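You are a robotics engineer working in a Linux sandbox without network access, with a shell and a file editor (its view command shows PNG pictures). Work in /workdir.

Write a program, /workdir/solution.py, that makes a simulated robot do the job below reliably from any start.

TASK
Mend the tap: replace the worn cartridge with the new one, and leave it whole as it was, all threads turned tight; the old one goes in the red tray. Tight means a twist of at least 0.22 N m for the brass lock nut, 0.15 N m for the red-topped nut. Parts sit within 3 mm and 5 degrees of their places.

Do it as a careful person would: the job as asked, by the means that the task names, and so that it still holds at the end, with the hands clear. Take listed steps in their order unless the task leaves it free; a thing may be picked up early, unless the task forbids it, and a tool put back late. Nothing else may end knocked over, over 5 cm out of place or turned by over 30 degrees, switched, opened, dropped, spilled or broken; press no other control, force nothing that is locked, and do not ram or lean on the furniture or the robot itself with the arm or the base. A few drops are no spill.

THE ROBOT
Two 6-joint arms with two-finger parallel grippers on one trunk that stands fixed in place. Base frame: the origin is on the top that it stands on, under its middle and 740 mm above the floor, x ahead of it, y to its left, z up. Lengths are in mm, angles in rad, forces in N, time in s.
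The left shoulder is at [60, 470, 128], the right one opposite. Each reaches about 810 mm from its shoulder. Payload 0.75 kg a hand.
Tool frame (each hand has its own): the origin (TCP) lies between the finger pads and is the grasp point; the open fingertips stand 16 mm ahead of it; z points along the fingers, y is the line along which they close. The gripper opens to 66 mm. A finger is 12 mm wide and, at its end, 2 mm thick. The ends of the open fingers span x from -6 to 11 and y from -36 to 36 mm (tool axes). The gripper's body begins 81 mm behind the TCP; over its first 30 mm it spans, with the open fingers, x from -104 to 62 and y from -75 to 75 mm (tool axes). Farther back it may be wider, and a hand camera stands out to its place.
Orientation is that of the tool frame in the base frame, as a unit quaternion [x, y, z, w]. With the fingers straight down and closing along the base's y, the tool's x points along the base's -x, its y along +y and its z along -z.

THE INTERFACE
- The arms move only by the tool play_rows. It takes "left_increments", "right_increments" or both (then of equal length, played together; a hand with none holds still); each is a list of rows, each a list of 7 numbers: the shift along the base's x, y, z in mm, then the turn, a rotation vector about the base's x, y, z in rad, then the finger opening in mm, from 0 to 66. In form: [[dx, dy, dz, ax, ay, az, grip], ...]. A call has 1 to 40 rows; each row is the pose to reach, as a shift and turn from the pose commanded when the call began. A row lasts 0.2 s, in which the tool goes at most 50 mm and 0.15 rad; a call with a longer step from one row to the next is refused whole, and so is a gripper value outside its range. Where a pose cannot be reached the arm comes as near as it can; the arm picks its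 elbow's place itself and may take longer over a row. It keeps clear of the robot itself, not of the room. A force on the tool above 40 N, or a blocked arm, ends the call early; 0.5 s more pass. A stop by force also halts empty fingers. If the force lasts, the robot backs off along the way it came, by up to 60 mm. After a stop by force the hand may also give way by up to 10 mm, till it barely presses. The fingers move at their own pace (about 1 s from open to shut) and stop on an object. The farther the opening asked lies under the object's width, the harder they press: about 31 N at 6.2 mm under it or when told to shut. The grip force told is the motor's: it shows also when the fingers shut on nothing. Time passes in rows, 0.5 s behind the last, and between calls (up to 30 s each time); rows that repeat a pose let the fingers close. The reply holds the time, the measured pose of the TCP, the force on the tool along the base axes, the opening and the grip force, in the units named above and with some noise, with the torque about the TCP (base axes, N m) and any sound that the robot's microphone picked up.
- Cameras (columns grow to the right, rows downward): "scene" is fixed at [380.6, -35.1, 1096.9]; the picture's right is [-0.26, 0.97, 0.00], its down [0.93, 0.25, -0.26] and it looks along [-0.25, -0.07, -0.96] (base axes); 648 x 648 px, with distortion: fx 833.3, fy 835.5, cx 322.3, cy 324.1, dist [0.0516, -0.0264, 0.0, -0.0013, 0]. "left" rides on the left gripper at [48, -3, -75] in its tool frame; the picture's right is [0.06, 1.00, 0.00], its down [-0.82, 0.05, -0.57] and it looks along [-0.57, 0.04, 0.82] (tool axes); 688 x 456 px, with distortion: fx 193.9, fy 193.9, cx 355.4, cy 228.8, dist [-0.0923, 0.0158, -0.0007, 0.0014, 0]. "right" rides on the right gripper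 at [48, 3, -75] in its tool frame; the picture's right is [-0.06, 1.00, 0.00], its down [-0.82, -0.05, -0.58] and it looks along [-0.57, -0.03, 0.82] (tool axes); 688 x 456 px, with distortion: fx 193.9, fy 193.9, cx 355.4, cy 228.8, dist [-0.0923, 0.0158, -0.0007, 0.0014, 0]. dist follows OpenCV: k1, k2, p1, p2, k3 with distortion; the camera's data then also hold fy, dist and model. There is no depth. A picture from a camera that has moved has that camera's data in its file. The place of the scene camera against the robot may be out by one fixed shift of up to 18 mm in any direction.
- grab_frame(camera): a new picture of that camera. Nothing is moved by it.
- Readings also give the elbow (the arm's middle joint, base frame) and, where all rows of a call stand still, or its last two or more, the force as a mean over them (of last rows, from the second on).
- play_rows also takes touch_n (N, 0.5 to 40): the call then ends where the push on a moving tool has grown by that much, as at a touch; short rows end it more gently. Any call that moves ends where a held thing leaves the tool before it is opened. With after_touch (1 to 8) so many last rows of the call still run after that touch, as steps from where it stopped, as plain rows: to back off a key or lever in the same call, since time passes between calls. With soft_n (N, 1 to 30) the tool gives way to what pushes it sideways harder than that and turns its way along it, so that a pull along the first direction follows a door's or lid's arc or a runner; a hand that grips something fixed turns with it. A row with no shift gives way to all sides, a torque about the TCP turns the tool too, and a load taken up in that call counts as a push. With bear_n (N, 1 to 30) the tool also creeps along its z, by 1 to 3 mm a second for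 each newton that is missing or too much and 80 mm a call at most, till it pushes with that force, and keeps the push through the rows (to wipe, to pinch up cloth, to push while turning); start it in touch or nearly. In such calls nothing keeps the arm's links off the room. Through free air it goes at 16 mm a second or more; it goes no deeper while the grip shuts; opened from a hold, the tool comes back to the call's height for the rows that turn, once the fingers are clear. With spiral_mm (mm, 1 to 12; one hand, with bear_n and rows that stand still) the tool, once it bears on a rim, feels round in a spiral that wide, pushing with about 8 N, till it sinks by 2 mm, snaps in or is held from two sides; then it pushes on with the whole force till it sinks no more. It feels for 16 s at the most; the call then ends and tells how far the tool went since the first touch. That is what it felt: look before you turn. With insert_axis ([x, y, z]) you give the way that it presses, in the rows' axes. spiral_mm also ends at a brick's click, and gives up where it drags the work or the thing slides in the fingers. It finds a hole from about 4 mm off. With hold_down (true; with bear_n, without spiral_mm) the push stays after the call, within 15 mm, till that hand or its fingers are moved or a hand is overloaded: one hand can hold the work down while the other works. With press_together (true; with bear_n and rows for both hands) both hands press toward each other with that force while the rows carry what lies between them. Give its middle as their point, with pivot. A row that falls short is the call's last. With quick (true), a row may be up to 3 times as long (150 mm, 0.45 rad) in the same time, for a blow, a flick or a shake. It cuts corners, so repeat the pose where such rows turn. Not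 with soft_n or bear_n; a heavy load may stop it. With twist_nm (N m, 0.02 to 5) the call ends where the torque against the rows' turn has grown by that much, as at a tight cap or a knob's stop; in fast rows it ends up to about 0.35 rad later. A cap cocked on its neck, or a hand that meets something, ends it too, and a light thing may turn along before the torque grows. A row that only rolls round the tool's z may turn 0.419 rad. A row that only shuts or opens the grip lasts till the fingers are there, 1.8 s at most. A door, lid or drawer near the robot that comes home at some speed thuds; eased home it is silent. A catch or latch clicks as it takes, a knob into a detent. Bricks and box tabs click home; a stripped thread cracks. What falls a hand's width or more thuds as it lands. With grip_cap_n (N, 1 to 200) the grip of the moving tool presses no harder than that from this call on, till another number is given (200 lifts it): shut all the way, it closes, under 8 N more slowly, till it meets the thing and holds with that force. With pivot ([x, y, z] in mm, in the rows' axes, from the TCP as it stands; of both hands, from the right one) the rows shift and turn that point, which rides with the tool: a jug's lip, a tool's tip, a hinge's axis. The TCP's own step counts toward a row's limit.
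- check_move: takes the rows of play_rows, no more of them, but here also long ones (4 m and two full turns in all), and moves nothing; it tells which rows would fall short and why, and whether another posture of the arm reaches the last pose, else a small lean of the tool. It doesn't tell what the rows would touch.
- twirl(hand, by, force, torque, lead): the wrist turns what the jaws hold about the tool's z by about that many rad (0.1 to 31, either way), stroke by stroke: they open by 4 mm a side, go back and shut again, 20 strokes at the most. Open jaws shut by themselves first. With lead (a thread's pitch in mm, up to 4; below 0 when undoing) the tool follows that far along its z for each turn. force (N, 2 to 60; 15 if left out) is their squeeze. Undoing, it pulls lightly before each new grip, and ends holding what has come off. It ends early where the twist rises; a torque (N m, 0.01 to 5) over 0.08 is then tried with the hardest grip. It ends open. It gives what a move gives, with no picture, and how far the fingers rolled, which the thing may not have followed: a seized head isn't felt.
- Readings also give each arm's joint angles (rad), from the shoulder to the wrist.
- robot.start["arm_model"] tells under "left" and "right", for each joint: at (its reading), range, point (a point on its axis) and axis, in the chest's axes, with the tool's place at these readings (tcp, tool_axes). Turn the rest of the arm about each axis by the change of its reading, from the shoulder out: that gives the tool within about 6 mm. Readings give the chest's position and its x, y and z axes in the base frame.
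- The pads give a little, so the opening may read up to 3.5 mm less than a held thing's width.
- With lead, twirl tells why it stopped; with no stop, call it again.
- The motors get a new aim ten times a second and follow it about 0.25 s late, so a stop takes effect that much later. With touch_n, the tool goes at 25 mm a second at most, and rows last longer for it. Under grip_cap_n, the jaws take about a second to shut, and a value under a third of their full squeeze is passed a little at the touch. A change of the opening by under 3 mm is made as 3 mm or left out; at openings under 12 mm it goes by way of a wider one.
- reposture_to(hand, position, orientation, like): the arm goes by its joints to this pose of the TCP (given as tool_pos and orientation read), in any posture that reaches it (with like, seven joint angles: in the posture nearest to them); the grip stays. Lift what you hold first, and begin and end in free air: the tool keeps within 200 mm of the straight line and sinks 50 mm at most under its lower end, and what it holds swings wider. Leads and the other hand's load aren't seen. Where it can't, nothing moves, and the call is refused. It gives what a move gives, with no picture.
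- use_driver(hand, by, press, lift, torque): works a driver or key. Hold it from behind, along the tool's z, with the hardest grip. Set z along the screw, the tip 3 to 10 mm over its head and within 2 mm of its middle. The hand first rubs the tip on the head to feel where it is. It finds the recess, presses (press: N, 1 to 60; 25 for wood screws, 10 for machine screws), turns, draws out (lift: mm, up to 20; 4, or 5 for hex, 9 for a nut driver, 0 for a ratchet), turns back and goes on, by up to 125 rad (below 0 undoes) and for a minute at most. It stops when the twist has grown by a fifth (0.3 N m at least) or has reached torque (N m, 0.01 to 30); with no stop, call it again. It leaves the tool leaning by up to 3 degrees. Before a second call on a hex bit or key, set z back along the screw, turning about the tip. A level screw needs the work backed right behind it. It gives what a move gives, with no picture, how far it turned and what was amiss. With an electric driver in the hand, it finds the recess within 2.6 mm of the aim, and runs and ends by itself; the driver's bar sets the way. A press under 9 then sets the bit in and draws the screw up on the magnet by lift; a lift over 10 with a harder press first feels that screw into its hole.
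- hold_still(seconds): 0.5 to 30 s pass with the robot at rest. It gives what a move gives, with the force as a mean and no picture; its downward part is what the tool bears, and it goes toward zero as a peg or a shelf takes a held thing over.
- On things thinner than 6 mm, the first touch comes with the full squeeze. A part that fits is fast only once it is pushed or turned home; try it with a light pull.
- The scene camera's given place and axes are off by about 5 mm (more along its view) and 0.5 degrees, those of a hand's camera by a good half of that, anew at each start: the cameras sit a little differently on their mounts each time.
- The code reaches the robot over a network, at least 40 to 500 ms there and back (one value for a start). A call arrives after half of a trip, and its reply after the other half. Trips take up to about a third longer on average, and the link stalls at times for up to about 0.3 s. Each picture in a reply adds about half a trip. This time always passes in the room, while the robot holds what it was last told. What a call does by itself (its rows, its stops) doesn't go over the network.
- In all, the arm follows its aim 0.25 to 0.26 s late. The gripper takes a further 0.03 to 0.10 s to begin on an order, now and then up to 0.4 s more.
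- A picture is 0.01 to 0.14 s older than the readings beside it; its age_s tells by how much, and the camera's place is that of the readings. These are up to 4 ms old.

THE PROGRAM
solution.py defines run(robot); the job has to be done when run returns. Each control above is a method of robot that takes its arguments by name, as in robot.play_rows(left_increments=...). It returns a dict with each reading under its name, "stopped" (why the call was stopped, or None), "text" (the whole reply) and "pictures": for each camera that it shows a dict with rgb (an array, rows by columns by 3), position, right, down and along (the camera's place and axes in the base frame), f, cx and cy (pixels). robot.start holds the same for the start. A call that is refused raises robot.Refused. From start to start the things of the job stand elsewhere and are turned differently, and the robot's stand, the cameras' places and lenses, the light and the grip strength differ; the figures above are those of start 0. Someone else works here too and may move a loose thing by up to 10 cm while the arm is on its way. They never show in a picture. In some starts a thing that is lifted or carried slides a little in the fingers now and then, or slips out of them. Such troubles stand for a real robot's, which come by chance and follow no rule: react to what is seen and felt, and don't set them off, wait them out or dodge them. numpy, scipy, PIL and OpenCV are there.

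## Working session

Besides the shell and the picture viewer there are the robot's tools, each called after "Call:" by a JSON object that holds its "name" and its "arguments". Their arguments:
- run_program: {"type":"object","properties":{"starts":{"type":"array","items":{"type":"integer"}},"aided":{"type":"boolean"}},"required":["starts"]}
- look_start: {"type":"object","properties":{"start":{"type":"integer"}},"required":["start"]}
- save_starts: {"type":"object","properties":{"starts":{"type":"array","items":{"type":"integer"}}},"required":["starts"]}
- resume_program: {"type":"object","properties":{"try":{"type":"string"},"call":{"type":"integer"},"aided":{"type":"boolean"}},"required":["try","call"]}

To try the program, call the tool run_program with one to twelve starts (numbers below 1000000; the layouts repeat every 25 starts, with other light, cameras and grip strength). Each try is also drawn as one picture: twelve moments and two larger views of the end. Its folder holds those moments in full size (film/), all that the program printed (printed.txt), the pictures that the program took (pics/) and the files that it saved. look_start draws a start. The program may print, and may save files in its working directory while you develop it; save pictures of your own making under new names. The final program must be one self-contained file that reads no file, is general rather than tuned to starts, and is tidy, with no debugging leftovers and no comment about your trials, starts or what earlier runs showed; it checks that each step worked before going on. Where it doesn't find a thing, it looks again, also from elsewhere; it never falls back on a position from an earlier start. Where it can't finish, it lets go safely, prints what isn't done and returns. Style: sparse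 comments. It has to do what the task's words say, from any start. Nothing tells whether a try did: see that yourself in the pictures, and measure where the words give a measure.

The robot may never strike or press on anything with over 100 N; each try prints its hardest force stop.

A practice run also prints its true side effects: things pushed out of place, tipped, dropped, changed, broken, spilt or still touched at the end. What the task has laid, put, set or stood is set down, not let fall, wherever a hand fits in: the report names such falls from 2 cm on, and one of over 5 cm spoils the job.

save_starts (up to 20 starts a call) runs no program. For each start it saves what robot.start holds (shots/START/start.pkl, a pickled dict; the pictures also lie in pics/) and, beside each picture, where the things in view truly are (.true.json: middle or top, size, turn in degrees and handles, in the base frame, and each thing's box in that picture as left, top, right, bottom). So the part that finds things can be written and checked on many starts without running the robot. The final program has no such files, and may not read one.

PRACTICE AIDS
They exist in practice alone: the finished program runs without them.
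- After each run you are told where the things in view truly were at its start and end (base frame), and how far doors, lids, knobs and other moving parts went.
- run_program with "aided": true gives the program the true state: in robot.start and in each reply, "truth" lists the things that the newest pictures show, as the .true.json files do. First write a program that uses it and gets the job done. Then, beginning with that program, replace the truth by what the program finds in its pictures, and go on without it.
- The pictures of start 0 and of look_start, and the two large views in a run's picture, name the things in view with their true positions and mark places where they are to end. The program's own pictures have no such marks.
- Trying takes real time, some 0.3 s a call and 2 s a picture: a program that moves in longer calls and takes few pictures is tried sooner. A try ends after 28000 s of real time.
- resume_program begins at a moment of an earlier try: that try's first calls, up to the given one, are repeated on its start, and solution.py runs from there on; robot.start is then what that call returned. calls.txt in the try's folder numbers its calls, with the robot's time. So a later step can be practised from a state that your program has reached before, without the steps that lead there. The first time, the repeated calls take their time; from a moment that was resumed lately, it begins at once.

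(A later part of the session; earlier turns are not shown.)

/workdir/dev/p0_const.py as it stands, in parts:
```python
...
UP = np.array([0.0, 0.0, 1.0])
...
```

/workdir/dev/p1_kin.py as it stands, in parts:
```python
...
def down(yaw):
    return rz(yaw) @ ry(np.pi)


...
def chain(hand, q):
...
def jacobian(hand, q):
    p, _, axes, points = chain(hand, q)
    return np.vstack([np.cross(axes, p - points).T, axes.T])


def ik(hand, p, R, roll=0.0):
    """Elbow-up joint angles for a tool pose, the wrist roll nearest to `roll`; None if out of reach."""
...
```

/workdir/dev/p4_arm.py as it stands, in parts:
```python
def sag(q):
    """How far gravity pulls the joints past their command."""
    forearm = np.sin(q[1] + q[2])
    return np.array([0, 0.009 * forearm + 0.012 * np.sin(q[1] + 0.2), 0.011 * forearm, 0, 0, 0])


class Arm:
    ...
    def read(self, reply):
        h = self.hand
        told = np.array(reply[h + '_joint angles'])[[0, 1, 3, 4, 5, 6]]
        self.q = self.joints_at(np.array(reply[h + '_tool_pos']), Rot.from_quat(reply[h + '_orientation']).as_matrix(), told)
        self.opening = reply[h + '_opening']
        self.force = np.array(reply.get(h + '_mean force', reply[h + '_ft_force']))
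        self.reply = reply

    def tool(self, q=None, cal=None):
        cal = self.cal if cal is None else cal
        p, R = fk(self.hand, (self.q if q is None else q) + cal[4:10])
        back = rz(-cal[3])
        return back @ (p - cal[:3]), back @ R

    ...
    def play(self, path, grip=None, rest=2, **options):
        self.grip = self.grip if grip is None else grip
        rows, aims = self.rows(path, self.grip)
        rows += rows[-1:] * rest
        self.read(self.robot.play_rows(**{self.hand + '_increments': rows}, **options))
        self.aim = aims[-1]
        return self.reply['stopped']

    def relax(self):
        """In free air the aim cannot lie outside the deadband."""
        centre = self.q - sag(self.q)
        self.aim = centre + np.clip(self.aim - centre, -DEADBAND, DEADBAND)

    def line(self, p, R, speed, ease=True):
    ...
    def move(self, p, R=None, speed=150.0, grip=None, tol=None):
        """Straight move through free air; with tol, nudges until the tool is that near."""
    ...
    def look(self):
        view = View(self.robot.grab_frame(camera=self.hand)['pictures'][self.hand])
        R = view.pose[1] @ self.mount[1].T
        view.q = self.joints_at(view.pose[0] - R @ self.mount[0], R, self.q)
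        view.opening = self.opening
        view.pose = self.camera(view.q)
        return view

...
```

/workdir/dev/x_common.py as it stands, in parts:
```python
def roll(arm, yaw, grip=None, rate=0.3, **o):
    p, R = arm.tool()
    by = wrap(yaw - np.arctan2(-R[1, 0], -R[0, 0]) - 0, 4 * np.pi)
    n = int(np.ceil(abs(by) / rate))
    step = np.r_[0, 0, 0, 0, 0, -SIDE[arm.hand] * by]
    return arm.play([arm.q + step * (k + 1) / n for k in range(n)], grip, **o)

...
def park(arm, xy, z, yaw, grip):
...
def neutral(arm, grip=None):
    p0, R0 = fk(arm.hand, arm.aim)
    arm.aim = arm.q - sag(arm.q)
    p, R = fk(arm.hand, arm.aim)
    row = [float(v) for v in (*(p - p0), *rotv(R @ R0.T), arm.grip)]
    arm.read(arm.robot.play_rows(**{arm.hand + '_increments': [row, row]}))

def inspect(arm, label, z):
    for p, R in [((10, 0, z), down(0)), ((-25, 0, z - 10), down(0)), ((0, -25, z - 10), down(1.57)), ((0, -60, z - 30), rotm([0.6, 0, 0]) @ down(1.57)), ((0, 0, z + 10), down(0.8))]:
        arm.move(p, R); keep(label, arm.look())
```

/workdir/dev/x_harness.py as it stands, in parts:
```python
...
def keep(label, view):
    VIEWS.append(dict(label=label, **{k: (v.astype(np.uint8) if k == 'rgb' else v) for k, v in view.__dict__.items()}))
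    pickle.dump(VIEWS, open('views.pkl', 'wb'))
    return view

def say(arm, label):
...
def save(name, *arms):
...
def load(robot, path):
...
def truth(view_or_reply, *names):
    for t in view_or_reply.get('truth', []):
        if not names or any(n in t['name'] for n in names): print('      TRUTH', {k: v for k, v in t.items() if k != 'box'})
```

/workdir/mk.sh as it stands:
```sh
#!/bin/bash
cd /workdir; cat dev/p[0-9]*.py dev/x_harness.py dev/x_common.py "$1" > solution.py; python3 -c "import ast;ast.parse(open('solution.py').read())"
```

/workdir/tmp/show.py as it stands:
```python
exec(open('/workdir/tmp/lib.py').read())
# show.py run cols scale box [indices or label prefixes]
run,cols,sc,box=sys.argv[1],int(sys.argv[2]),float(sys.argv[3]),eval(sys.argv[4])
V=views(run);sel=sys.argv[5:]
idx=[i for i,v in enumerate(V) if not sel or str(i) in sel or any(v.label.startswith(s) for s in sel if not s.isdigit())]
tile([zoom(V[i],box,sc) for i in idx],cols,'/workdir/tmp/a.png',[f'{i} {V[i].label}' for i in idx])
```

View /workdir/tmp/a.png

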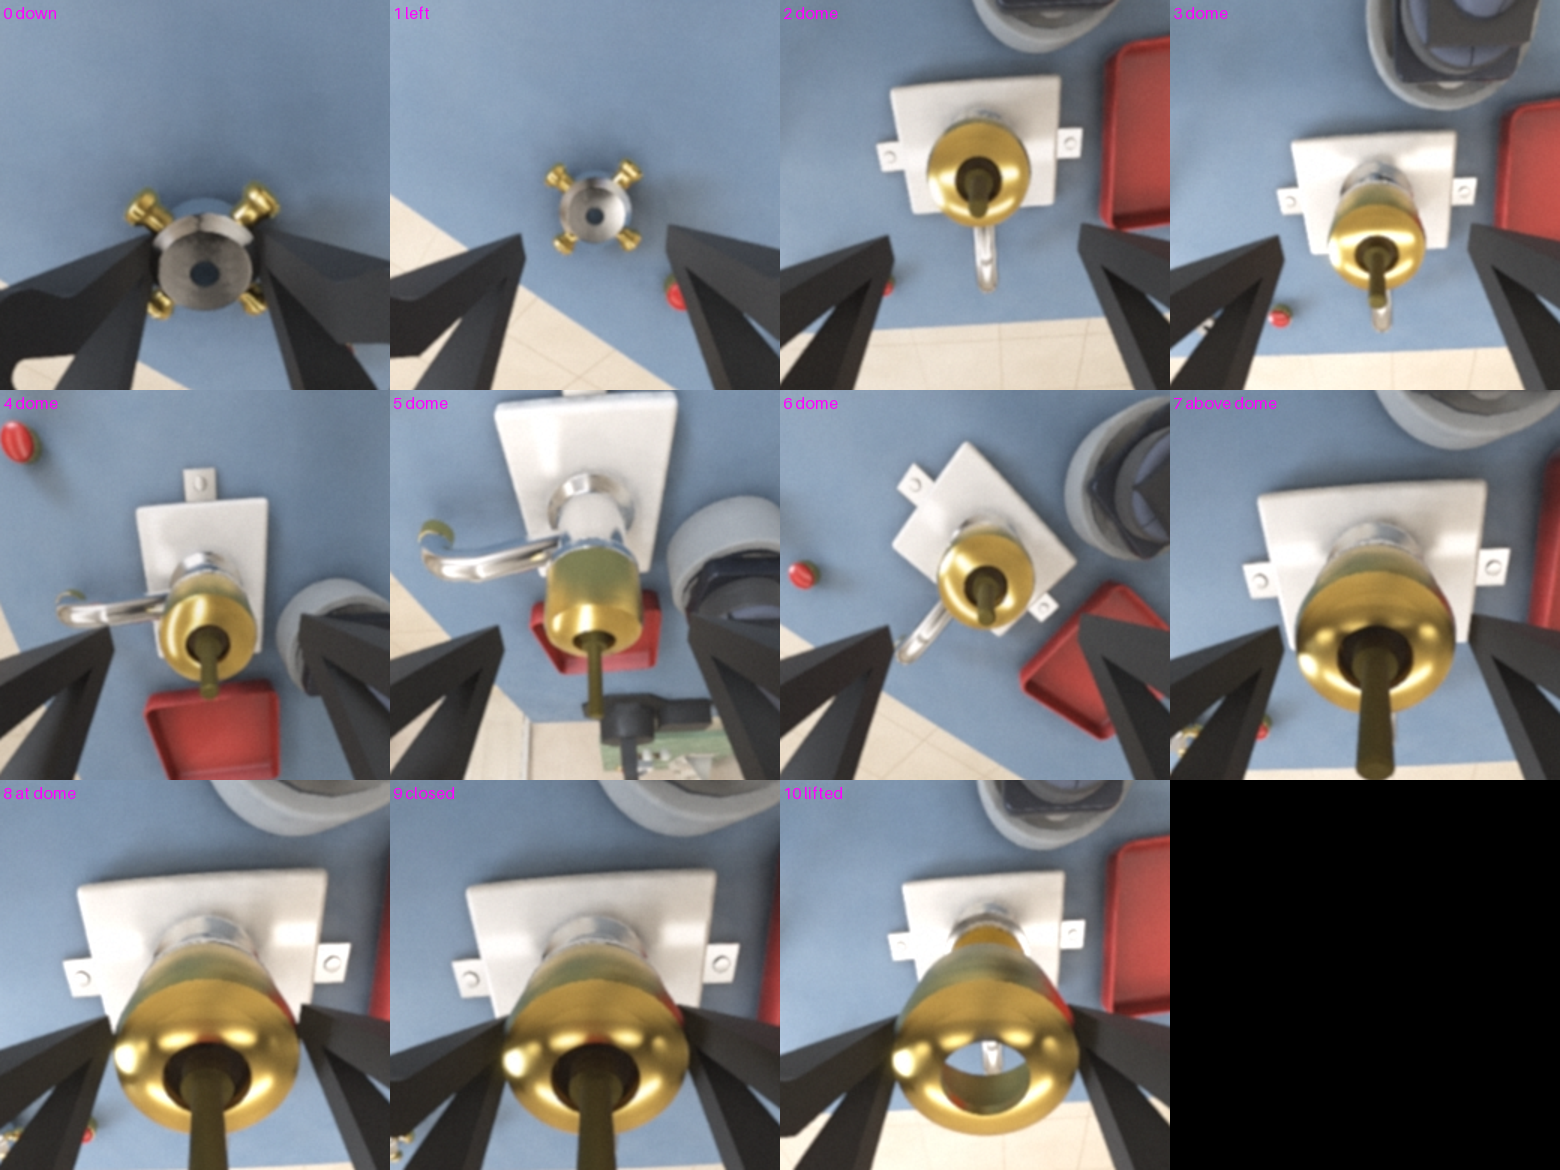

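```bash
cd /workdir; cat > dev/e6.py <<'EOF'

def run(robot):
    arm, = load(robot, '/workdir/runs/011_start0/s1.pkl')
    arm.relax()
    park(arm, (130, -280), 29.4, 0, 66)
    arm.move((0, 0, 200), down(0), grip=66)
    inspect(arm, 'lock', 185)
    arm.move((0, 0, 170), down(0), tol=1)
    arm.move((0, 0, 135), down(0), tol=0.8, speed=60); say(arm, 'above lock')
    keep('above lock', arm.look())
    save('s0', arm)
    arm.move((0, 0, 110), down(0), speed=30); say(arm, 'at lock')
    keep('at lock', arm.look())
    arm.play([arm.q], grip=0); say(arm, 'closed')
    keep('closed', arm.look())
    truth(arm.reply)
    save('s1', arm)
EOF
./mk.sh dev/e6.py
```

```text
(no output)
```

Call:
{"name": "resume_program", "arguments": {"try": "011_start0", "call": 250, "aided": true}}

```text
start 0: the program ran to its end; ended at 399 s after 36 calls; force stops 0; side effects: tap nut is still touched; picture: runs/012_start0/film.png
truly, at the start (base frame, mm): new cartridge middle [116.0, -299.0, 44.0], turned 72.0 degrees; cross handle middle [115.0, -50.0, 138.0], turned 90.0 degrees; gold dome cover middle [115.0, -50.0, 99.0], turned 90.0 degrees; red-topped nut top [-135.0, -50.0, 0.0], turned 90.0 degrees; scrap tray top [112.0, 124.0, 4.0], turned 96.0 degrees
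truly, at the end (base frame, mm): new cartridge middle [116.0, -299.0, 44.0], turned 72.0 degrees; cross handle middle [238.0, -244.0, 14.0], turned 90.0 degrees; brass lock nut middle [115.0, -50.0, 95.0], turned 90.0 degrees; gold dome cover middle [238.0, -334.0, 20.0], turned 90.0 degrees; red-topped nut top [-135.0, -50.0, 0.0], turned 90.0 degrees; worn cartridge middle [115.0, -50.0, 120.0], turned 90.0 degrees; scrap tray top [112.0, 124.0, 4.0], turned 96.0 degrees; red tray middle [112.0, 124.0, 15.0], turned 96.0 degrees; tap leaflet middle [-222.0, -188.0, 133.0], turned 94.0 degrees
] 
#258 t=360.4 lower 26.5     p=[ 130.43 -279.12   29.05] tilt=[0.46 0.38] yaw=0.1 open=56.0 gf=31.3 F=[ 0.  -1.5 21.6] M=[-0.2, 0.25, 0.04] dev=[ 4. 21.  8. -1. -2.  5.] 
#259 t=361.3 lower 24.5     p=[ 130.77 -279.25   27.84] tilt=[0.7  0.49] yaw=0.1 open=56.0 gf=31.3 F=[-3.3 -1.8 23.3] M=[-0.18, 0.21, -0.05] dev=[-7. 26.  7.  0. -1. -8.] 
#261 t=362.4 neutral        p=[ 130.79 -279.34   27.95] tilt=[0.7  0.61] yaw=0.1 open=56.0 gf=30.8 F=[ 2.5 -0.1  2.1] M=[-0.19, 0.15, 0.02] dev=[ 2.  1. -1. -2.  1.  3.] 
#262 t=363.6 released       p=[ 131.29 -278.86   27.95] tilt=[0.93 0.72] yaw=0.0 open=65.8 gf=0.0 F=[2.4  1.15 0.14] M=[-0.05, 0.08, 0.01] dev=[ 1.  2. -1.  0.  5.  1.] 
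#281 t=394.9 above lock     p=[ -0.25  -0.01 134.96] tilt=[-0.06 -0.06] yaw=0.0 open=65.8 gf=0.0 F=[0.7 1.3 3.8] M=[-0.07, -0.1, 0.14] dev=[-6.  9.  8.  0. -2.  6.] 
SAVED s0 at call 282
#283 t=397.4 at lock        p=[  0.84  -1.02 109.68] tilt=[-0.01 -0.07] yaw=-0.3 open=65.8 gf=0.0 F=[-0.25  2.41  3.62] M=[-0.11, 0.0, 0.11] dev=[-3. 10.  4. -1. -1.  4.] 
#285 t=399.1 closed         p=[  0.75   0.37 109.18] tilt=[0.11 0.39] yaw=-0.3 open=47.0 gf=30.8 F=[-0.36  2.1   2.49] M=[0.17, -0.12, 0.11] dev=[-4. 10.  2.  0.  9.  2.] 
      TRUTH {'name': 'new cartridge', 'centre': [116.0, -299.0, 44.0], 'size': [32.0, 32.0, 88.0], 'yaw': 72.0, 'tilt': 0, 'foot_top_z': [0.0, 88.0]}
      TRUTH {'name': 'cross handle', 'centre': [238.0, -244.0, 14.0], 'size': [59.0, 59.0, 28.0], 'yaw': 90.0, 'tilt': 0, 'foot_top_z': [0.0, 28.0]}
      TRUTH {'name': 'brass lock nut', 'centre': [115.0, -50.0, 95.0], 'size': [48.0, 48.0, 29.0], 'yaw': 90.0, 'tilt': 0, 'foot_top_z': [81.0, 110.0]}
      TRUTH {'name': 'gold dome cover', 'centre': [238.0, -334.0, 20.0], 'size': [57.0, 57.0, 40.0], 'yaw': 90.0, 'tilt': 0, 'foot_top_z': [0.0, 40.0]}
      TRUTH {'name': 'red-topped nut', 'top': [-135.0, -50.0, 0.0], 'size': [1280.0, 880.0], 'yaw': 90.0}
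      TRUTH {'name': 'worn cartridge', 'centre': [115.0, -50.0, 120.0], 'size': [32.0, 32.0, 88.0], 'yaw': 90.0, 'tilt': 0, 'foot_top_z': [76.0, 164.0]}
      TRUTH {'name': 'scrap tray', 'top': [112.0, 124.0, 4.0], 'size': [134.0, 134.0], 'yaw': 96.0}
      TRUTH {'name': 'red tray', 'centre': [112.0, 124.0, 15.0], 'size': [140.0, 140.0, 30.0], 'yaw': 96.0, 'tilt': 0, 'foot_top_z': [0.0, 30.0]}
      TRUTH {'name': 'tap leaflet', 'centre': [-222.0, -188.0, 133.0], 'size': [420.0, 193.0, 265.0], 'yaw': 94.0, 'tilt': 0, 'foot_top_z': [0.0, 265.0]}
SAVED s1 at call 286
```

```bash
cd /workdir; head -c 1200 runs/012_start0/printed.txt | cut -c1-180; python3 tmp/show.py 012_start0 4 1.5 220,30,480,290
```

```text
#253 t=355.4 hover          p=[ 127.6  -281.04   36.55] tilt=[-0.16 -0.38] yaw=-0.3 open=56.0 gf=30.4 F=[ 2.08 -0.12  2.88] M=[-0.04, 0.04, -0.12] dev=[-1. 10.  4.  1. -1. -6.] 
#254 t=356.4 lower 34.5     p=[ 129.4  -279.12   33.84] tilt=[-0.13  0.18] yaw=0.2 open=56.0 gf=31.2 F=[-4.8 -1.3  1.1] M=[-0.11, 0.07, -0.08] dev=[-7.  8. -9. -4.  2.  0.] 
#255 t=357.4 lower 32.5     p=[ 129.08 -280.38   31.22] tilt=[0.11 0.17] yaw=0.2 open=56.0 gf=31.0 F=[1.7 1.8 3.6] M=[-0.04, 0.11, 0.06] dev=[-6. 11.  1. -3.  8. 10.] 
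#256 t=358.4 lower 30.5     p=[ 130.32 -279.78   30.14] tilt=[0.35 0.39] yaw=0.2 open=56.0 gf=30.7 F=[-2.8 -2.1  0.5] M=[-0.09, 0.1, 0.1] dev=[ -4.  13. -13.  -3.  12.  12.] 
#257 t=359.4 lower 28.5     p=[ 130.53 -279.2    29.35] tilt=[0.35 0.39] yaw=0.1 open=56.0 gf=31.1 F=[-3.5 -2.2  4.5] M=[-0.08, -0.21, -0.03] dev=[  5.  15. -10.  -3.   7.   8.] 
#258 t=360.4 lower 26.5     p=[ 130.43 -279.12   29.05] tilt=[0.46 0.38] yaw=0.1 open=56.0 gf=31.3 F=[ 0.  -1.5 21.6] M=[-0.2, 0.25, 0.04] dev=[ 4. 21.  8. -1. -2.  5.] 
#259 t=361.3 lower 24.5     p=[ 130.77 -279.25   27.84] tilt=[0.7  0.49] yaw=0.1 open=56.0 gf=31.3 F=[-3.3 -1.8 23.3] M=[-0.18, 0.21, -0.05] dev=[-7. 26.  7
```

View /workdir/tmp/a.png

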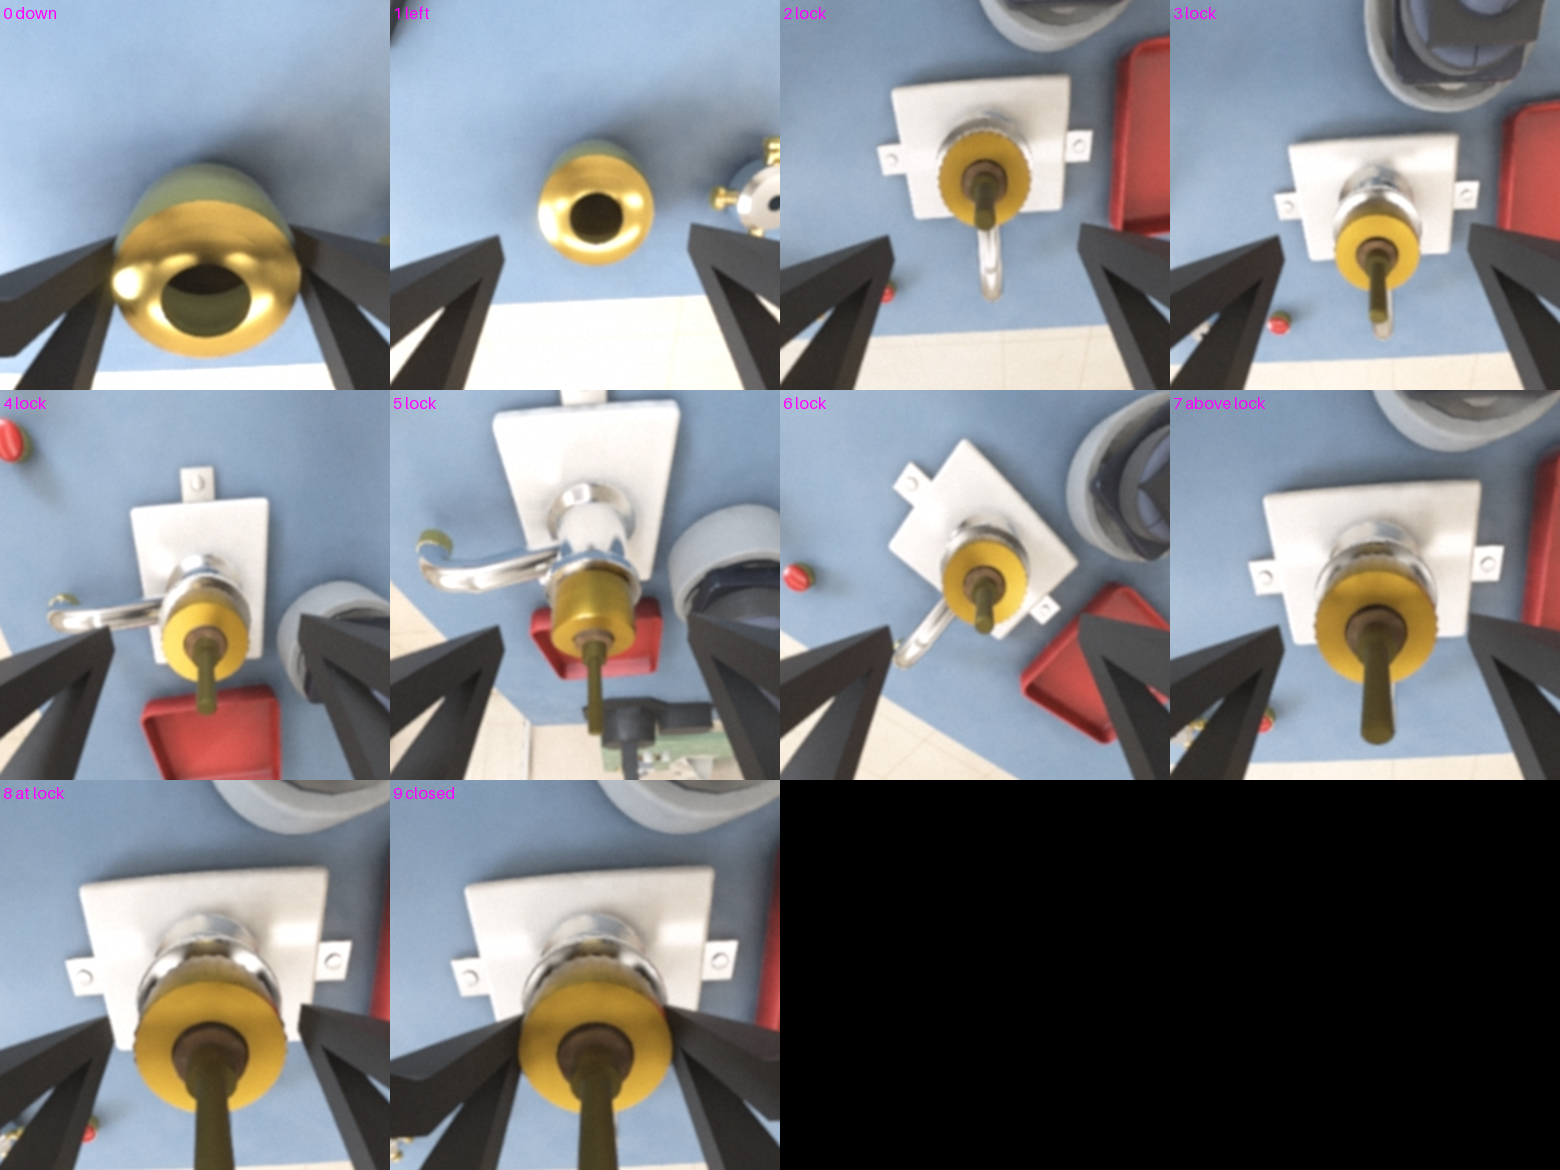

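```bash
cd /workdir; cat > dev/e7.py <<'EOF'

def run(robot):
    arm, = load(robot, '/workdir/runs/012_start0/s1.pkl')
    for k in range(16):
        if k == 0:
            for y in (0.03, 0.06, 0.1, 0.15, 0.2): 
                roll(arm, y); say(arm, 'break')
        roll(arm, 1.5, rate=0.4); say(arm, 'turned')
        p, R = arm.tool()
        arm.play(arm.line(p + 4 * UP, R, 20)); say(arm, 'pulled')
        if arm.tool()[0][2] > p[2] + 2.5:
            keep('free', arm.look()); break
        neutral(arm)
        arm.play([arm.q], grip=60)
        roll(arm, -0.9, rate=0.4); arm.relax()
        arm.move((0, 0, 110), down(-0.9), tol=1.5)
        arm.play([arm.q], grip=0); say(arm, 'closed')
        if k % 2: keep('closed', arm.look()); truth(arm.reply, 'lock')
    save('s0', arm)
    p, R = arm.tool()
    for dz in (8, 20, 45, 100):
        arm.play(arm.line(np.r_[0, 0, p[2] + dz], R, 30)); say(arm, 'pull %d' % dz); arm.relax()
    keep('lifted', arm.look())
    save('s1', arm)
EOF
./mk.sh dev/e7.py
```

```text
(no output)
```

Call:
{"name": "resume_program", "arguments": {"try": "012_start0", "call": 286, "aided": true}}

```text
start 0: the program crashed; ended at 425 s after 18 calls; force stops 0; side effects: none; picture: runs/013_start0/film.png
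truly, at the start (base frame, mm): new cartridge middle [116.0, -299.0, 44.0], turned 72.0 degrees; cross handle middle [115.0, -50.0, 138.0], turned 90.0 degrees; gold dome cover middle [115.0, -50.0, 99.0], turned 90.0 degrees; red-topped nut top [-135.0, -50.0, 0.0], turned 90.0 degrees; scrap tray top [112.0, 124.0, 4.0], turned 96.0 degrees
truly, at the end (base frame, mm): new cartridge middle [116.0, -299.0, 44.0], turned 72.0 degrees; cross handle middle [238.0, -244.0, 14.0], turned 90.0 degrees; brass lock nut middle [115.0, -50.0, 96.0], turned -46.0 degrees; gold dome cover middle [238.0, -334.0, 20.0], turned 90.0 degrees; red-topped nut top [-135.0, -50.0, 0.0], turned 90.0 degrees; worn cartridge middle [115.0, -50.0, 120.0], turned 90.0 degrees; scrap tray top [112.0, 124.0, 4.0], turned 96.0 degrees; red tray middle [112.0, 124.0, 15.0], turned 96.0 degrees; tap leaflet middle [-222.0, -188.0, 133.0], turned 94.0 degrees
=47.0 gf=30.6 F=[-1.04  3.46  6.16] M=[-0.41, -0.12, -0.18] dev=[-3.  9.  4. -1.  0. -5.] 
#290 t=403.9 break          p=[  1.05   0.59 109.29] tilt=[0.02 0.42] yaw=8.3 open=47.0 gf=30.8 F=[-0.59  6.64  8.79] M=[-0.47, 0.12, -0.22] dev=[ -3.  10.   3.  -1.   1. -11.] 
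#291 t=405.1 break          p=[  1.05   0.59 109.29] tilt=[0.03 0.47] yaw=11.3 open=47.0 gf=30.7 F=[-0.53  3.87  5.82] M=[-0.3, 0.18, -0.14] dev=[-3. 10.  2. -1.  3. -9.] 
#292 t=406.9 turned         p=[  1.05   0.49 109.5 ] tilt=[-0.02  0.5 ] yaw=85.7 open=47.0 gf=31.1 F=[-0.58  3.9   5.68] M=[-0.17, 0.32, -0.21] dev=[-3. 11.  2. -2.  2. -9.] 
#293 t=408.3 pulled         p=[  0.95   0.59 109.5 ] tilt=[-0.02  0.51] yaw=85.9 open=47.0 gf=30.4 F=[ -0.39   1.74 -12.29] M=[0.2, -0.03, 0.02] dev=[ -3. -14. -16.  -1.  14.  -3.] 
#299 t=417.9 closed         p=[  0.63   0.57 110.4 ] tilt=[-0.06  0.2 ] yaw=-51.8 open=45.8 gf=31.0 F=[ 1.33  0.91 -0.93] M=[-0.18, 0.48, 0.01] dev=[ 5. -7. -6.  0.  4.  5.] 
#300 t=420.3 turned         p=[  0.82   0.27 111.09] tilt=[-0.03  0.18] yaw=86.1 open=45.8 gf=31.4 F=[ 0.72 -5.69 -1.61] M=[0.28, 0.12, -0.14] dev=[ 5. -5. -6.  1. -0. -4.] 
#301 t=421.7 pulled         p=[  0.81   0.38 111.11] tilt=[-0.12 -0.05] yaw=86.1 open=45.8 gf=30.7 F=[  0.16  -8.27 -11.25] M=[0.43, -0.07, -0.12] dev=[  5. -17. -12.  -0.   8.  -3.] 
Traceback (most recent call last):
  File "solution.py", line 524, in run
    roll(arm, -0.9, rate=0.4); arm.relax()
    ~~~~^^^^^^^^^^^^^^^^^^^^^
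  File "solution.py", line 457, in roll
    return arm.play([arm.q + step * (k + 1) / n for k in range(n)], grip, **o)
           ~~~~~~~~^^^^^^^^^^^^^^^^^^^^^^^^^^^^^^^^^^^^^^^^^^^^^^^^^^^^^^^^^^^
  File "solution.py", line 442, in _logged
    r = _play(self, path, grip, rest, **o)
  File "solution.py", line 292, in play
    self.read(self.robot.play_rows(**{self.hand + '_increments': rows}, **options))
              ~~~~~~~~~~~~~~~~~~~~^^^^^^^^^^^^^^^^^^^^^^^^^^^^^^^^^^^^^^^^^^^^^^^^
  File "solution.py", line 398, in call
    return f(*a, **k)
Refused: row 1 steps farther than a row can; nothing moved
```

```bash
cd /workdir; cut -c1-175 runs/013_start0/printed.txt | head -60
```

```text
#287 t=400.4 break          p=[  1.05   0.59 109.3 ] tilt=[-0.    0.42] yaw=1.4 open=47.0 gf=31.5 F=[-1.06  1.88  4.21] M=[-0.27, -0.11, -0.24] dev=[-3. 10.  3. -2.  1. -9.] 
#288 t=401.6 break          p=[  1.04   0.59 109.3 ] tilt=[0.   0.33] yaw=2.9 open=47.0 gf=30.6 F=[-0.4   6.23  8.52] M=[-0.43, 0.22, -0.29] dev=[ -3.   9.   4.  -1.  -1. -15.
#289 t=402.8 break          p=[  1.04   0.59 109.3 ] tilt=[0.01 0.38] yaw=5.8 open=47.0 gf=30.6 F=[-1.04  3.46  6.16] M=[-0.41, -0.12, -0.18] dev=[-3.  9.  4. -1.  0. -5.] 
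#290 t=403.9 break          p=[  1.05   0.59 109.29] tilt=[0.02 0.42] yaw=8.3 open=47.0 gf=30.8 F=[-0.59  6.64  8.79] M=[-0.47, 0.12, -0.22] dev=[ -3.  10.   3.  -1.   1. -11.
#291 t=405.1 break          p=[  1.05   0.59 109.29] tilt=[0.03 0.47] yaw=11.3 open=47.0 gf=30.7 F=[-0.53  3.87  5.82] M=[-0.3, 0.18, -0.14] dev=[-3. 10.  2. -1.  3. -9.] 
#292 t=406.9 turned         p=[  1.05   0.49 109.5 ] tilt=[-0.02  0.5 ] yaw=85.7 open=47.0 gf=31.1 F=[-0.58  3.9   5.68] M=[-0.17, 0.32, -0.21] dev=[-3. 11.  2. -2.  2. -9.] 
#293 t=408.3 pulled         p=[  0.95   0.59 109.5 ] tilt=[-0.02  0.51] yaw=85.9 open=47.0 gf=30.4 F=[ -0.39   1.74 -12.29] M=[0.2, -0.03, 0.02] dev=[ -3. -14. -16.  -1.  14. 
#299 t=417.9 closed         p=[  0.63   0.57 110.4 ] tilt=[-0.06  0.2 ] yaw=-51.8 open=45.8 gf=31.0 F=[ 1.33  0.91 -0.93] M=[-0.18, 0.48, 0.01] dev=[ 5. -7. -6.  0.  4.  5.] 
#300 t=420.3 turned         p=[  0.82   0.27 111.09] tilt=[-0.03  0.18] yaw=86.1 open=45.8 gf=31.4 F=[ 0.72 -5.69 -1.61] M=[0.28, 0.12, -0.14] dev=[ 5. -5. -6.  1. -0. -4.] 
#301 t=421.7 pulled         p=[  0.81   0.38 111.11] tilt=[-0.12 -0.05] yaw=86.1 open=45.8 gf=30.7 F=[  0.16  -8.27 -11.25] M=[0.43, -0.07, -0.12] dev=[  5. -17. -12.  -0.   8
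Traceback (most recent call last):
  File "solution.py", line 524, in run
    roll(arm, -0.9, rate=0.4); arm.relax()
    ~~~~^^^^^^^^^^^^^^^^^^^^^
  File "solution.py", line 457, in roll
    return arm.play([arm.q + step * (k + 1) / n for k in range(n)], grip, **o)
           ~~~~~~~~^^^^^^^^^^^^^^^^^^^^^^^^^^^^^^^^^^^^^^^^^^^^^^^^^^^^^^^^^^^
  File "solution.py", line 442, in _logged
    r = _play(self, path, grip, rest, **o)
  File "solution.py", line 292, in play
    self.read(self.robot.play_rows(**{self.hand + '_increments': rows}, **options))
              ~~~~~~~~~~~~~~~~~~~~^^^^^^^^^^^^^^^^^^^^^^^^^^^^^^^^^^^^^^^^^^^^^^^^
  File "solution.py", line 398, in call
    return f(*a, **k)
Refused: row 1 steps farther than a row can; nothing moved
```

```bash
cd /workdir; cat > tmp/an8.py <<'EOF'
exec(open('tmp/lib.py').read())
for run in sys.argv[1:]:
    L=pickle.load(open(f'runs/{run}/log.pkl','rb'))
    for e in L:
        J=jacobian(e['hand'],e['q']); tau=J.T@np.r_[e['F']/1000,e['M']]
        print(e['n'],'dev',np.round((e['aim']+sag(e['q'])-e['q'])*1e3,1),'tau',-tau,'q',np.round(e['q'],3), round(e['opening']))
EOF
python3 tmp/an8.py 011_start0
```

```text
205 dev [ -7.5 -13.2  14.3  -0.5   0.6  -1.9] tau [-0.36 -0.    2.27 -0.34  1.57 -0.15] q [ 0.92 -0.21  1.87 -0.04  1.49  0.14] 33
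206 dev [-1.2 -0.5 10.4  0.9 -3.5  0.3] tau [0.13 0.8  1.17 0.1  0.22 0.03] q [ 0.91 -0.05  2.21 -0.04  0.99  0.15] 33
207 dev [11.5  6.1 -1.3 -1.6  5.7  1.8] tau [ 0.32  0.76  1.1  -0.01  0.2  -0.17] q [ 0.91  0.02  2.28 -0.03  0.86  0.14] 33
208 dev [  2.7   9.3 -10.7   2.1  -4.5   9.5] tau [ 0.32 -0.27 -1.83  0.16 -1.11  0.07] q [ 0.92  0.03  2.28 -0.04  0.85  0.14] 33
209 dev [-7.6 10.  -6.   2.8 -4.4  8.7] tau [-0.12  0.88 -0.26  0.16 -0.67  0.13] q [ 0.92  0.03  2.27 -0.04  0.84  0.14] 33
210 dev [-7.2 16.5 10.1  2.4 -3.8  9.2] tau [-0.03  3.45  2.55  0.12 -0.03  0.1 ] q [ 0.92  0.03  2.28 -0.04  0.84  0.14] 33
211 dev [ -6.9  21.4  12.8   2.4 -11.4   5.8] tau [-0.2   5.48  4.82  0.05  0.25  0.06] q [ 0.92  0.03  2.28 -0.04  0.84  0.15] 33
214 dev [ 0.8  0.3  0.1 -1.4 -2.   3.6] tau [-0.19 -0.1  -0.62 -0.11 -0.22 -0.02] q [ 0.92  0.03  2.28 -0.04  0.84  0.14] 50
215 dev [ -8.6  -6.8 -13.   -2.5  -1.5   7.9] tau [-0.15 -1.44 -1.65 -0.12 -0.11  0.05] q [ 0.92 -0.1   2.19 -0.04  1.07  0.15] 50
217 dev [  1.5  -3.8 -12.8   1.5  -2.3   9.3] tau [-0.26 -1.42 -1.64 -0.4  -0.01 -0.13] q [ 0.91 -0.22  1.91 -0.04  1.46  0.14] 50
218 dev [ 2.6  5.9  0.8  3.7 -8.1  3. ] tau [ 0.37 -1.11 -3.65  0.2  -2.15  0.13] q [ 1.46  0.24  1.36 -0.04  1.55  1.48] 66
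219 dev [ -7.5   6.2  15.    4.2   1.4 -12.9] tau [-0.29  1.48  1.59 -0.07  0.33 -0.07] q [ 1.44  0.24  1.38 -0.04  1.53  1.46] 66
221 dev [  4.5 -13.6  14.2  -1.2  -9.2   9.2] tau [0.27 0.16 3.37 0.28 2.4  0.09] q [ 1.52  0.24  1.42 -0.04  1.5   1.53] 66
223 dev [ -1.3 -11.1   6.8  -2.8  -0.2  -1.5] tau [-0.39  0.32  3.39 -0.15  2.2  -0.1 ] q [ 1.45  0.15  1.53 -0.04  1.46 -0.11] 66
225 dev [ -2.1 -10.7   6.8  -4.1  -2.7   8.4] tau [-0.18  0.16  2.6  -0.14  1.3   0.04] q [ 1.39 -0.28  2.21  0.13  0.64 -0.28] 66
227 dev [ -6.    8.6 -12.8   4.8   5.    3.6] tau [-0.1  -1.27 -3.71 -0.03 -2.1   0.04] q [ 1.46  0.24  1.36 -0.04  1.56  0.68] 66
229 dev [-0.   5.4 18.1 -0.6 -5.9 16. ] tau [-0.3   1.59  1.63  0.05  0.31  0.11] q [ 1.45  0.25  1.45 -0.04  1.45  1.46] 66
230 dev [  8.8 -10.9   3.2  -2.8   2.9   5.5] tau [0.06 0.6  3.66 0.22 2.41 0.11] q [ 1.46  0.24  1.47 -0.04  1.44  1.47] 66
231 dev [  2.9  -6.7 -10.4  -0.7  -2.5 -10.4] tau [ 0.26 -2.19 -2.39 -0.04 -0.56 -0.03] q [ 1.46  0.24  1.46 -0.04  1.45  1.48] 66
232 dev [ -7.9   9.  -10.6   1.6   0.9 -10.4] tau [-0.41 -1.14 -3.33 -0.3  -1.99 -0.11] q [ 1.46  0.24  1.46 -0.04  1.44  1.48] 66
233 dev [-6.1 -8.9 -8.8  1.   6.1 -8.6] tau [-0.46 -1.5  -0.34 -0.34  0.5  -0.12] q [ 1.46  0.24  1.46 -0.04  1.44  1.48] 66
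234 dev [-1.7 12.1  6.9 -0.2  2.5  1.1] tau [-0.18  1.5   1.56 -0.03  0.29 -0.08] q [ 1.46  0.27  1.57 -0.04  1.3   1.47] 66
235 dev [ 6.1  5.3 -7.4 -1.3  0.5  9.6] tau [ 0.47 -0.88 -2.73  0.11 -1.64  0.09] q [ 1.46  0.28  1.57 -0.04  1.31  1.47] 66
236 dev [  5.7 -15.1  13.4  -1.4  -6.9   9.4] tau [ 0.19 -0.23  1.95  0.22  1.47  0.11] q [ 1.46  0.28  1.57 -0.04  1.31  1.47] 66
238 dev [ 4.6  9.3 10.7  0.8 -4.5  5.8] tau [0.03 1.5  1.47 0.12 0.26 0.05] q [ 1.46  0.29  1.6  -0.04  1.26  1.47] 66
240 dev [4.4 9.  8.2 0.6 0.6 5.5] tau [0.03 2.01 1.9  0.17 0.23 0.04] q [ 1.46  0.29  1.6  -0.04  1.25  1.47] 56
242 dev [  3.4  -9.2 -10.    2.2   6.9   4.3] tau [ 0.18 -1.77 -0.47  0.1   0.52  0.05] q [ 1.46  0.28  1.6  -0.04  1.26  1.48] 56
243 dev [ -6.5  -7.8 -17.8   2.9  11.2  -7. ] tau [-0.41 -2.27 -1.23 -0.28  0.29 -0.12] q [ 1.46  0.28  1.6  -0.04  1.27  1.48] 56
244 dev [ -4.7  -8.5 -16.    2.7  10.2  -4.4] tau [-0.4  -2.3  -1.5  -0.27  0.07 -0.09] q [ 1.46  0.27  1.59 -0.04  1.29  1.47] 56
245 dev [  5.2  -8.4 -22.7   0.7  14.6   7.5] tau [ 0.21 -2.46 -1.75  0.22  0.02  0.13] q [ 1.46  0.27  1.58 -0.04  1.3   1.47] 56
246 dev [  4.4  -5.7 -25.3  -0.2  16.5   1.6] tau [ 0.   -2.46 -1.74  0.02  0.06  0.13] q [ 1.46  0.26  1.56 -0.04  1.33  1.48] 56
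247 dev [ -5.6  -7.8 -23.1   0.2  12.3  -7.5] tau [-0.37 -2.42 -1.92 -0.21 -0.11 -0.11] q [ 1.46  0.25  1.52 -0.04  1.38  1.48] 56
248 dev [ -0.2 -12.  -11.1  -2.5   4.8  -0. ] tau [-0.21 -2.32 -1.8  -0.16 -0.03 -0.17] q [ 1.45  0.25  1.47 -0.04  1.44  1.47] 56
249 dev [  8.4  -7.1 -22.2  -4.9  10.6   4.1] tau [ 0.19 -2.45 -1.89  0.08 -0.03  0.14] q [ 1.46  0.23  1.36 -0.04  1.56  1.48] 56
```

```bash
cd /workdir; cat > dev/e8.py <<'EOF'

def run(robot):
    arm, = load(robot, '/workdir/runs/012_start0/s0.pkl')
    arm.move((0, 0, 200), down(0))
    h = 'right'
    P = np.array([115.0, -120, 150]); R = down(0)
    arm.read(arm.robot.reposture_to(hand=h, position=[115.0, -120, 200], orientation=[0, 1, 0, 0], like=arm.reply[h + '_joint angles']))
    cur = np.array([115.0, -120, 200])
    def go(p, speed, rest=2):
        nonlocal cur
        p = np.array(p, float); n = int(max(1, np.ceil(np.linalg.norm(p - cur) / speed / 0.2)))
        rows = [[*((p - cur) * (k + 1) / n), 0, 0, 0, 66] for k in range(n)]
        arm.read(arm.robot.play_rows(right_increments=rows + rows[-1:] * rest)); cur = p
        arm.aim = ik(h, p, R, arm.q[5])
        J = jacobian(h, arm.q); J[:3, :3] = np.cross(chain(h, arm.q)[2][:3], chain(h, arm.q)[3][3] - chain(h, arm.q)[3][:3]).T
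        print(p, speed, 'err', np.array(arm.reply[h + '_tool_pos']) - p, 'dev', np.round((arm.aim + sag(arm.q) - arm.q) * 1e3, 1), 'tau', -J[:3, :3].T @ arm.force / 1000, arm.reply[h + '_ft_torque'])
    go(P, 100)
    for sp in (10, 30, 100):
        for d in (-10, -20, -30, -20, -10, 0):
            go(P + [0, 0, d], sp)
    for k in range(4): go(P, 10)
    for sp in (10, 60):
        for d in (10, 20, 10, 0, -10, -20, -10, 0):
            go(P + [0, d, 0], sp)
    for sp in (10,):
        for d in (10, 20, 10, 0, -10, -20, -10, 0):
            go(P + [d, 0, 0], sp)
EOF
./mk.sh dev/e8.py
```

```text
(no output)
```

Call:
{"name": "resume_program", "arguments": {"try": "012_start0", "call": 282, "aided": true}}

```text
start 0: the program ran to its end; ended at 473 s after 49 calls; force stops 0; side effects: none; picture: runs/014_start0/film.png
truly, at the start (base frame, mm): new cartridge middle [116.0, -299.0, 44.0], turned 72.0 degrees; cross handle middle [115.0, -50.0, 138.0], turned 90.0 degrees; gold dome cover middle [115.0, -50.0, 99.0], turned 90.0 degrees; red-topped nut top [-135.0, -50.0, 0.0], turned 90.0 degrees; scrap tray top [112.0, 124.0, 4.0], turned 96.0 degrees
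truly, at the end (base frame, mm): new cartridge middle [116.0, -299.0, 44.0], turned 72.0 degrees; cross handle middle [238.0, -244.0, 14.0], turned 90.0 degrees; brass lock nut middle [115.0, -50.0, 95.0], turned 90.0 degrees; gold dome cover middle [238.0, -334.0, 20.0], turned 90.0 degrees; red-topped nut top [-135.0, -50.0, 0.0], turned 90.0 degrees; worn cartridge middle [115.0, -50.0, 120.0], turned 90.0 degrees; scrap tray top [112.0, 124.0, 4.0], turned 96.0 degrees; red tray middle [112.0, 124.0, 15.0], turned 96.0 degrees; tap leaflet middle [-222.0, -188.0, 133.0], turned 94.0 degrees
.7 -7.8] dev [ -4.1 -14.1  13.6  -1.9  -4.5  -3.6] tau [-0.53 -1.49  1.21] [-0.11, -0.04, -0.1]
[ 115. -140.  150.] 10 err [-2.  -0.2 -7.4] dev [ -4.7 -11.3  10.4  -1.8  -4.4  -4.2] tau [-0.43 -1.45  1.29] [-0.1, -0.01, -0.14]
[ 115. -130.  150.] 10 err [-0.9 -4.6 -7.2] dev [ 0.8  3.6 -5.9 -2.1 -0.9  1.4] tau [ 0.07  0.72 -1.78] [0.1, -0.03, 0.0]
[ 115. -120.  150.] 10 err [ 0.7 -4.5 -6.7] dev [ 5.3  4.8 -4.8 -2.5 -0.8  6. ] tau [ 0.19  0.77 -1.7 ] [0.12, -0.04, 0.05]
[ 115. -110.  150.] 60 err [ 1.5 -5.  -7.9] dev [ 7.6  5.4 -9.  -2.5  3.2  8.2] tau [ 0.38  0.87 -1.57] [0.11, -0.05, 0.09]
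[ 115. -100.  150.] 60 err [ 1.5 -5.2 -7.4] dev [ 7.3  5.8 -7.1 -2.3 -0.7  5.9] tau [ 0.33  0.89 -1.49] [-0.03, -0.02, 0.12]
[ 115. -110.  150.] 60 err [ 0.6 -0.5 -9.1] dev [  2.7 -12.7  10.1  -1.7  -3.4   1.2] tau [ 0.12 -1.68  1.18] [-0.09, -0.03, 0.05]
[ 115. -120.  150.] 60 err [-0.8  0.2 -7.3] dev [ -1.2 -11.9  14.   -2.   -6.6  -2.7] tau [-0.31 -1.75  1.16] [-0.11, -0.01, -0.05]
[ 115. -130.  150.] 60 err [-1.8  1.  -6. ] dev [ -4.5 -13.3  18.9  -2.  -10.6  -6. ] tau [-0.44 -1.52  1.2 ] [-0.1, 0.0, -0.12]
[ 115. -140.  150.] 60 err [-1.6  1.9 -6.5] dev [ -4.4 -15.9  19.1  -2.2  -6.5  -3.8] tau [-0.28 -1.44  1.24] [-0.11, 0.0, -0.11]
[ 115. -130.  150.] 60 err [-0.6 -4.4 -6.8] dev [ 1.5  3.2 -4.  -2.1 -2.4  2.1] tau [ 0.12  0.63 -1.62] [0.05, -0.01, 0.02]
[ 115. -120.  150.] 60 err [ 0.8 -4.9 -7.3] dev [ 5.6  4.1 -6.2 -2.1 -0.8  6.2] tau [ 0.46  0.8  -1.62] [0.11, -0.04, 0.09]
[ 125. -120.  150.] 10 err [-2.9 -4.8 -7.5] dev [ -4.5   6.9 -10.2  -2.1   2.4  -5.9] tau [-0.33  0.93 -1.54] [0.1, -0.01, -0.12]
[ 135. -120.  150.] 10 err [-2.3 -3.4 -6.5] dev [-3.6  3.4 -2.1 -1.4 -2.  -5.2] tau [-0.27  0.96 -1.6 ] [0.14, -0.03, -0.17]
[ 125. -120.  150.] 10 err [ 2.3 -2.4 -6.4] dev [ 8.6 -2.4  5.4 -1.7 -3.7  9. ] tau [ 0.27 -0.55  0.37] [-0.11, -0.02, 0.12]
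[ 115. -120.  150.] 10 err [ 1.7 -0.5 -6.8] dev [ 6.3 -8.1 11.  -2.4 -3.5  6.9] tau [ 0.35 -1.24  1.18] [-0.1, 0.01, 0.11]
[ 105. -120.  150.] 10 err [ 1.9 -1.3 -8.2] dev [ 7.2 -9.4  7.4 -2.5 -2.7  7.9] tau [ 0.43 -1.58  1.08] [-0.12, -0.04, 0.14]
[  95. -120.  150.] 10 err [ 2.9 -0.9 -8.2] dev [ 10.2 -10.8   9.1  -3.2  -2.9  11.1] tau [ 0.46 -1.58  1.2 ] [-0.08, 0.01, 0.16]
[ 105. -120.  150.] 10 err [-1.8 -1.7 -8. ] dev [-2.8 -5.2  3.  -3.1 -0.4 -3.9] tau [-0.44 -0.68  0.02] [0.03, -0.03, -0.17]
[ 115. -120.  150.] 10 err [-2.5 -2.9 -7.7] dev [-4.4 -0.8 -1.4 -2.4 -0.5 -5.8] tau [-0.49 -0.23 -0.99] [0.11, -0.08, -0.14]
```

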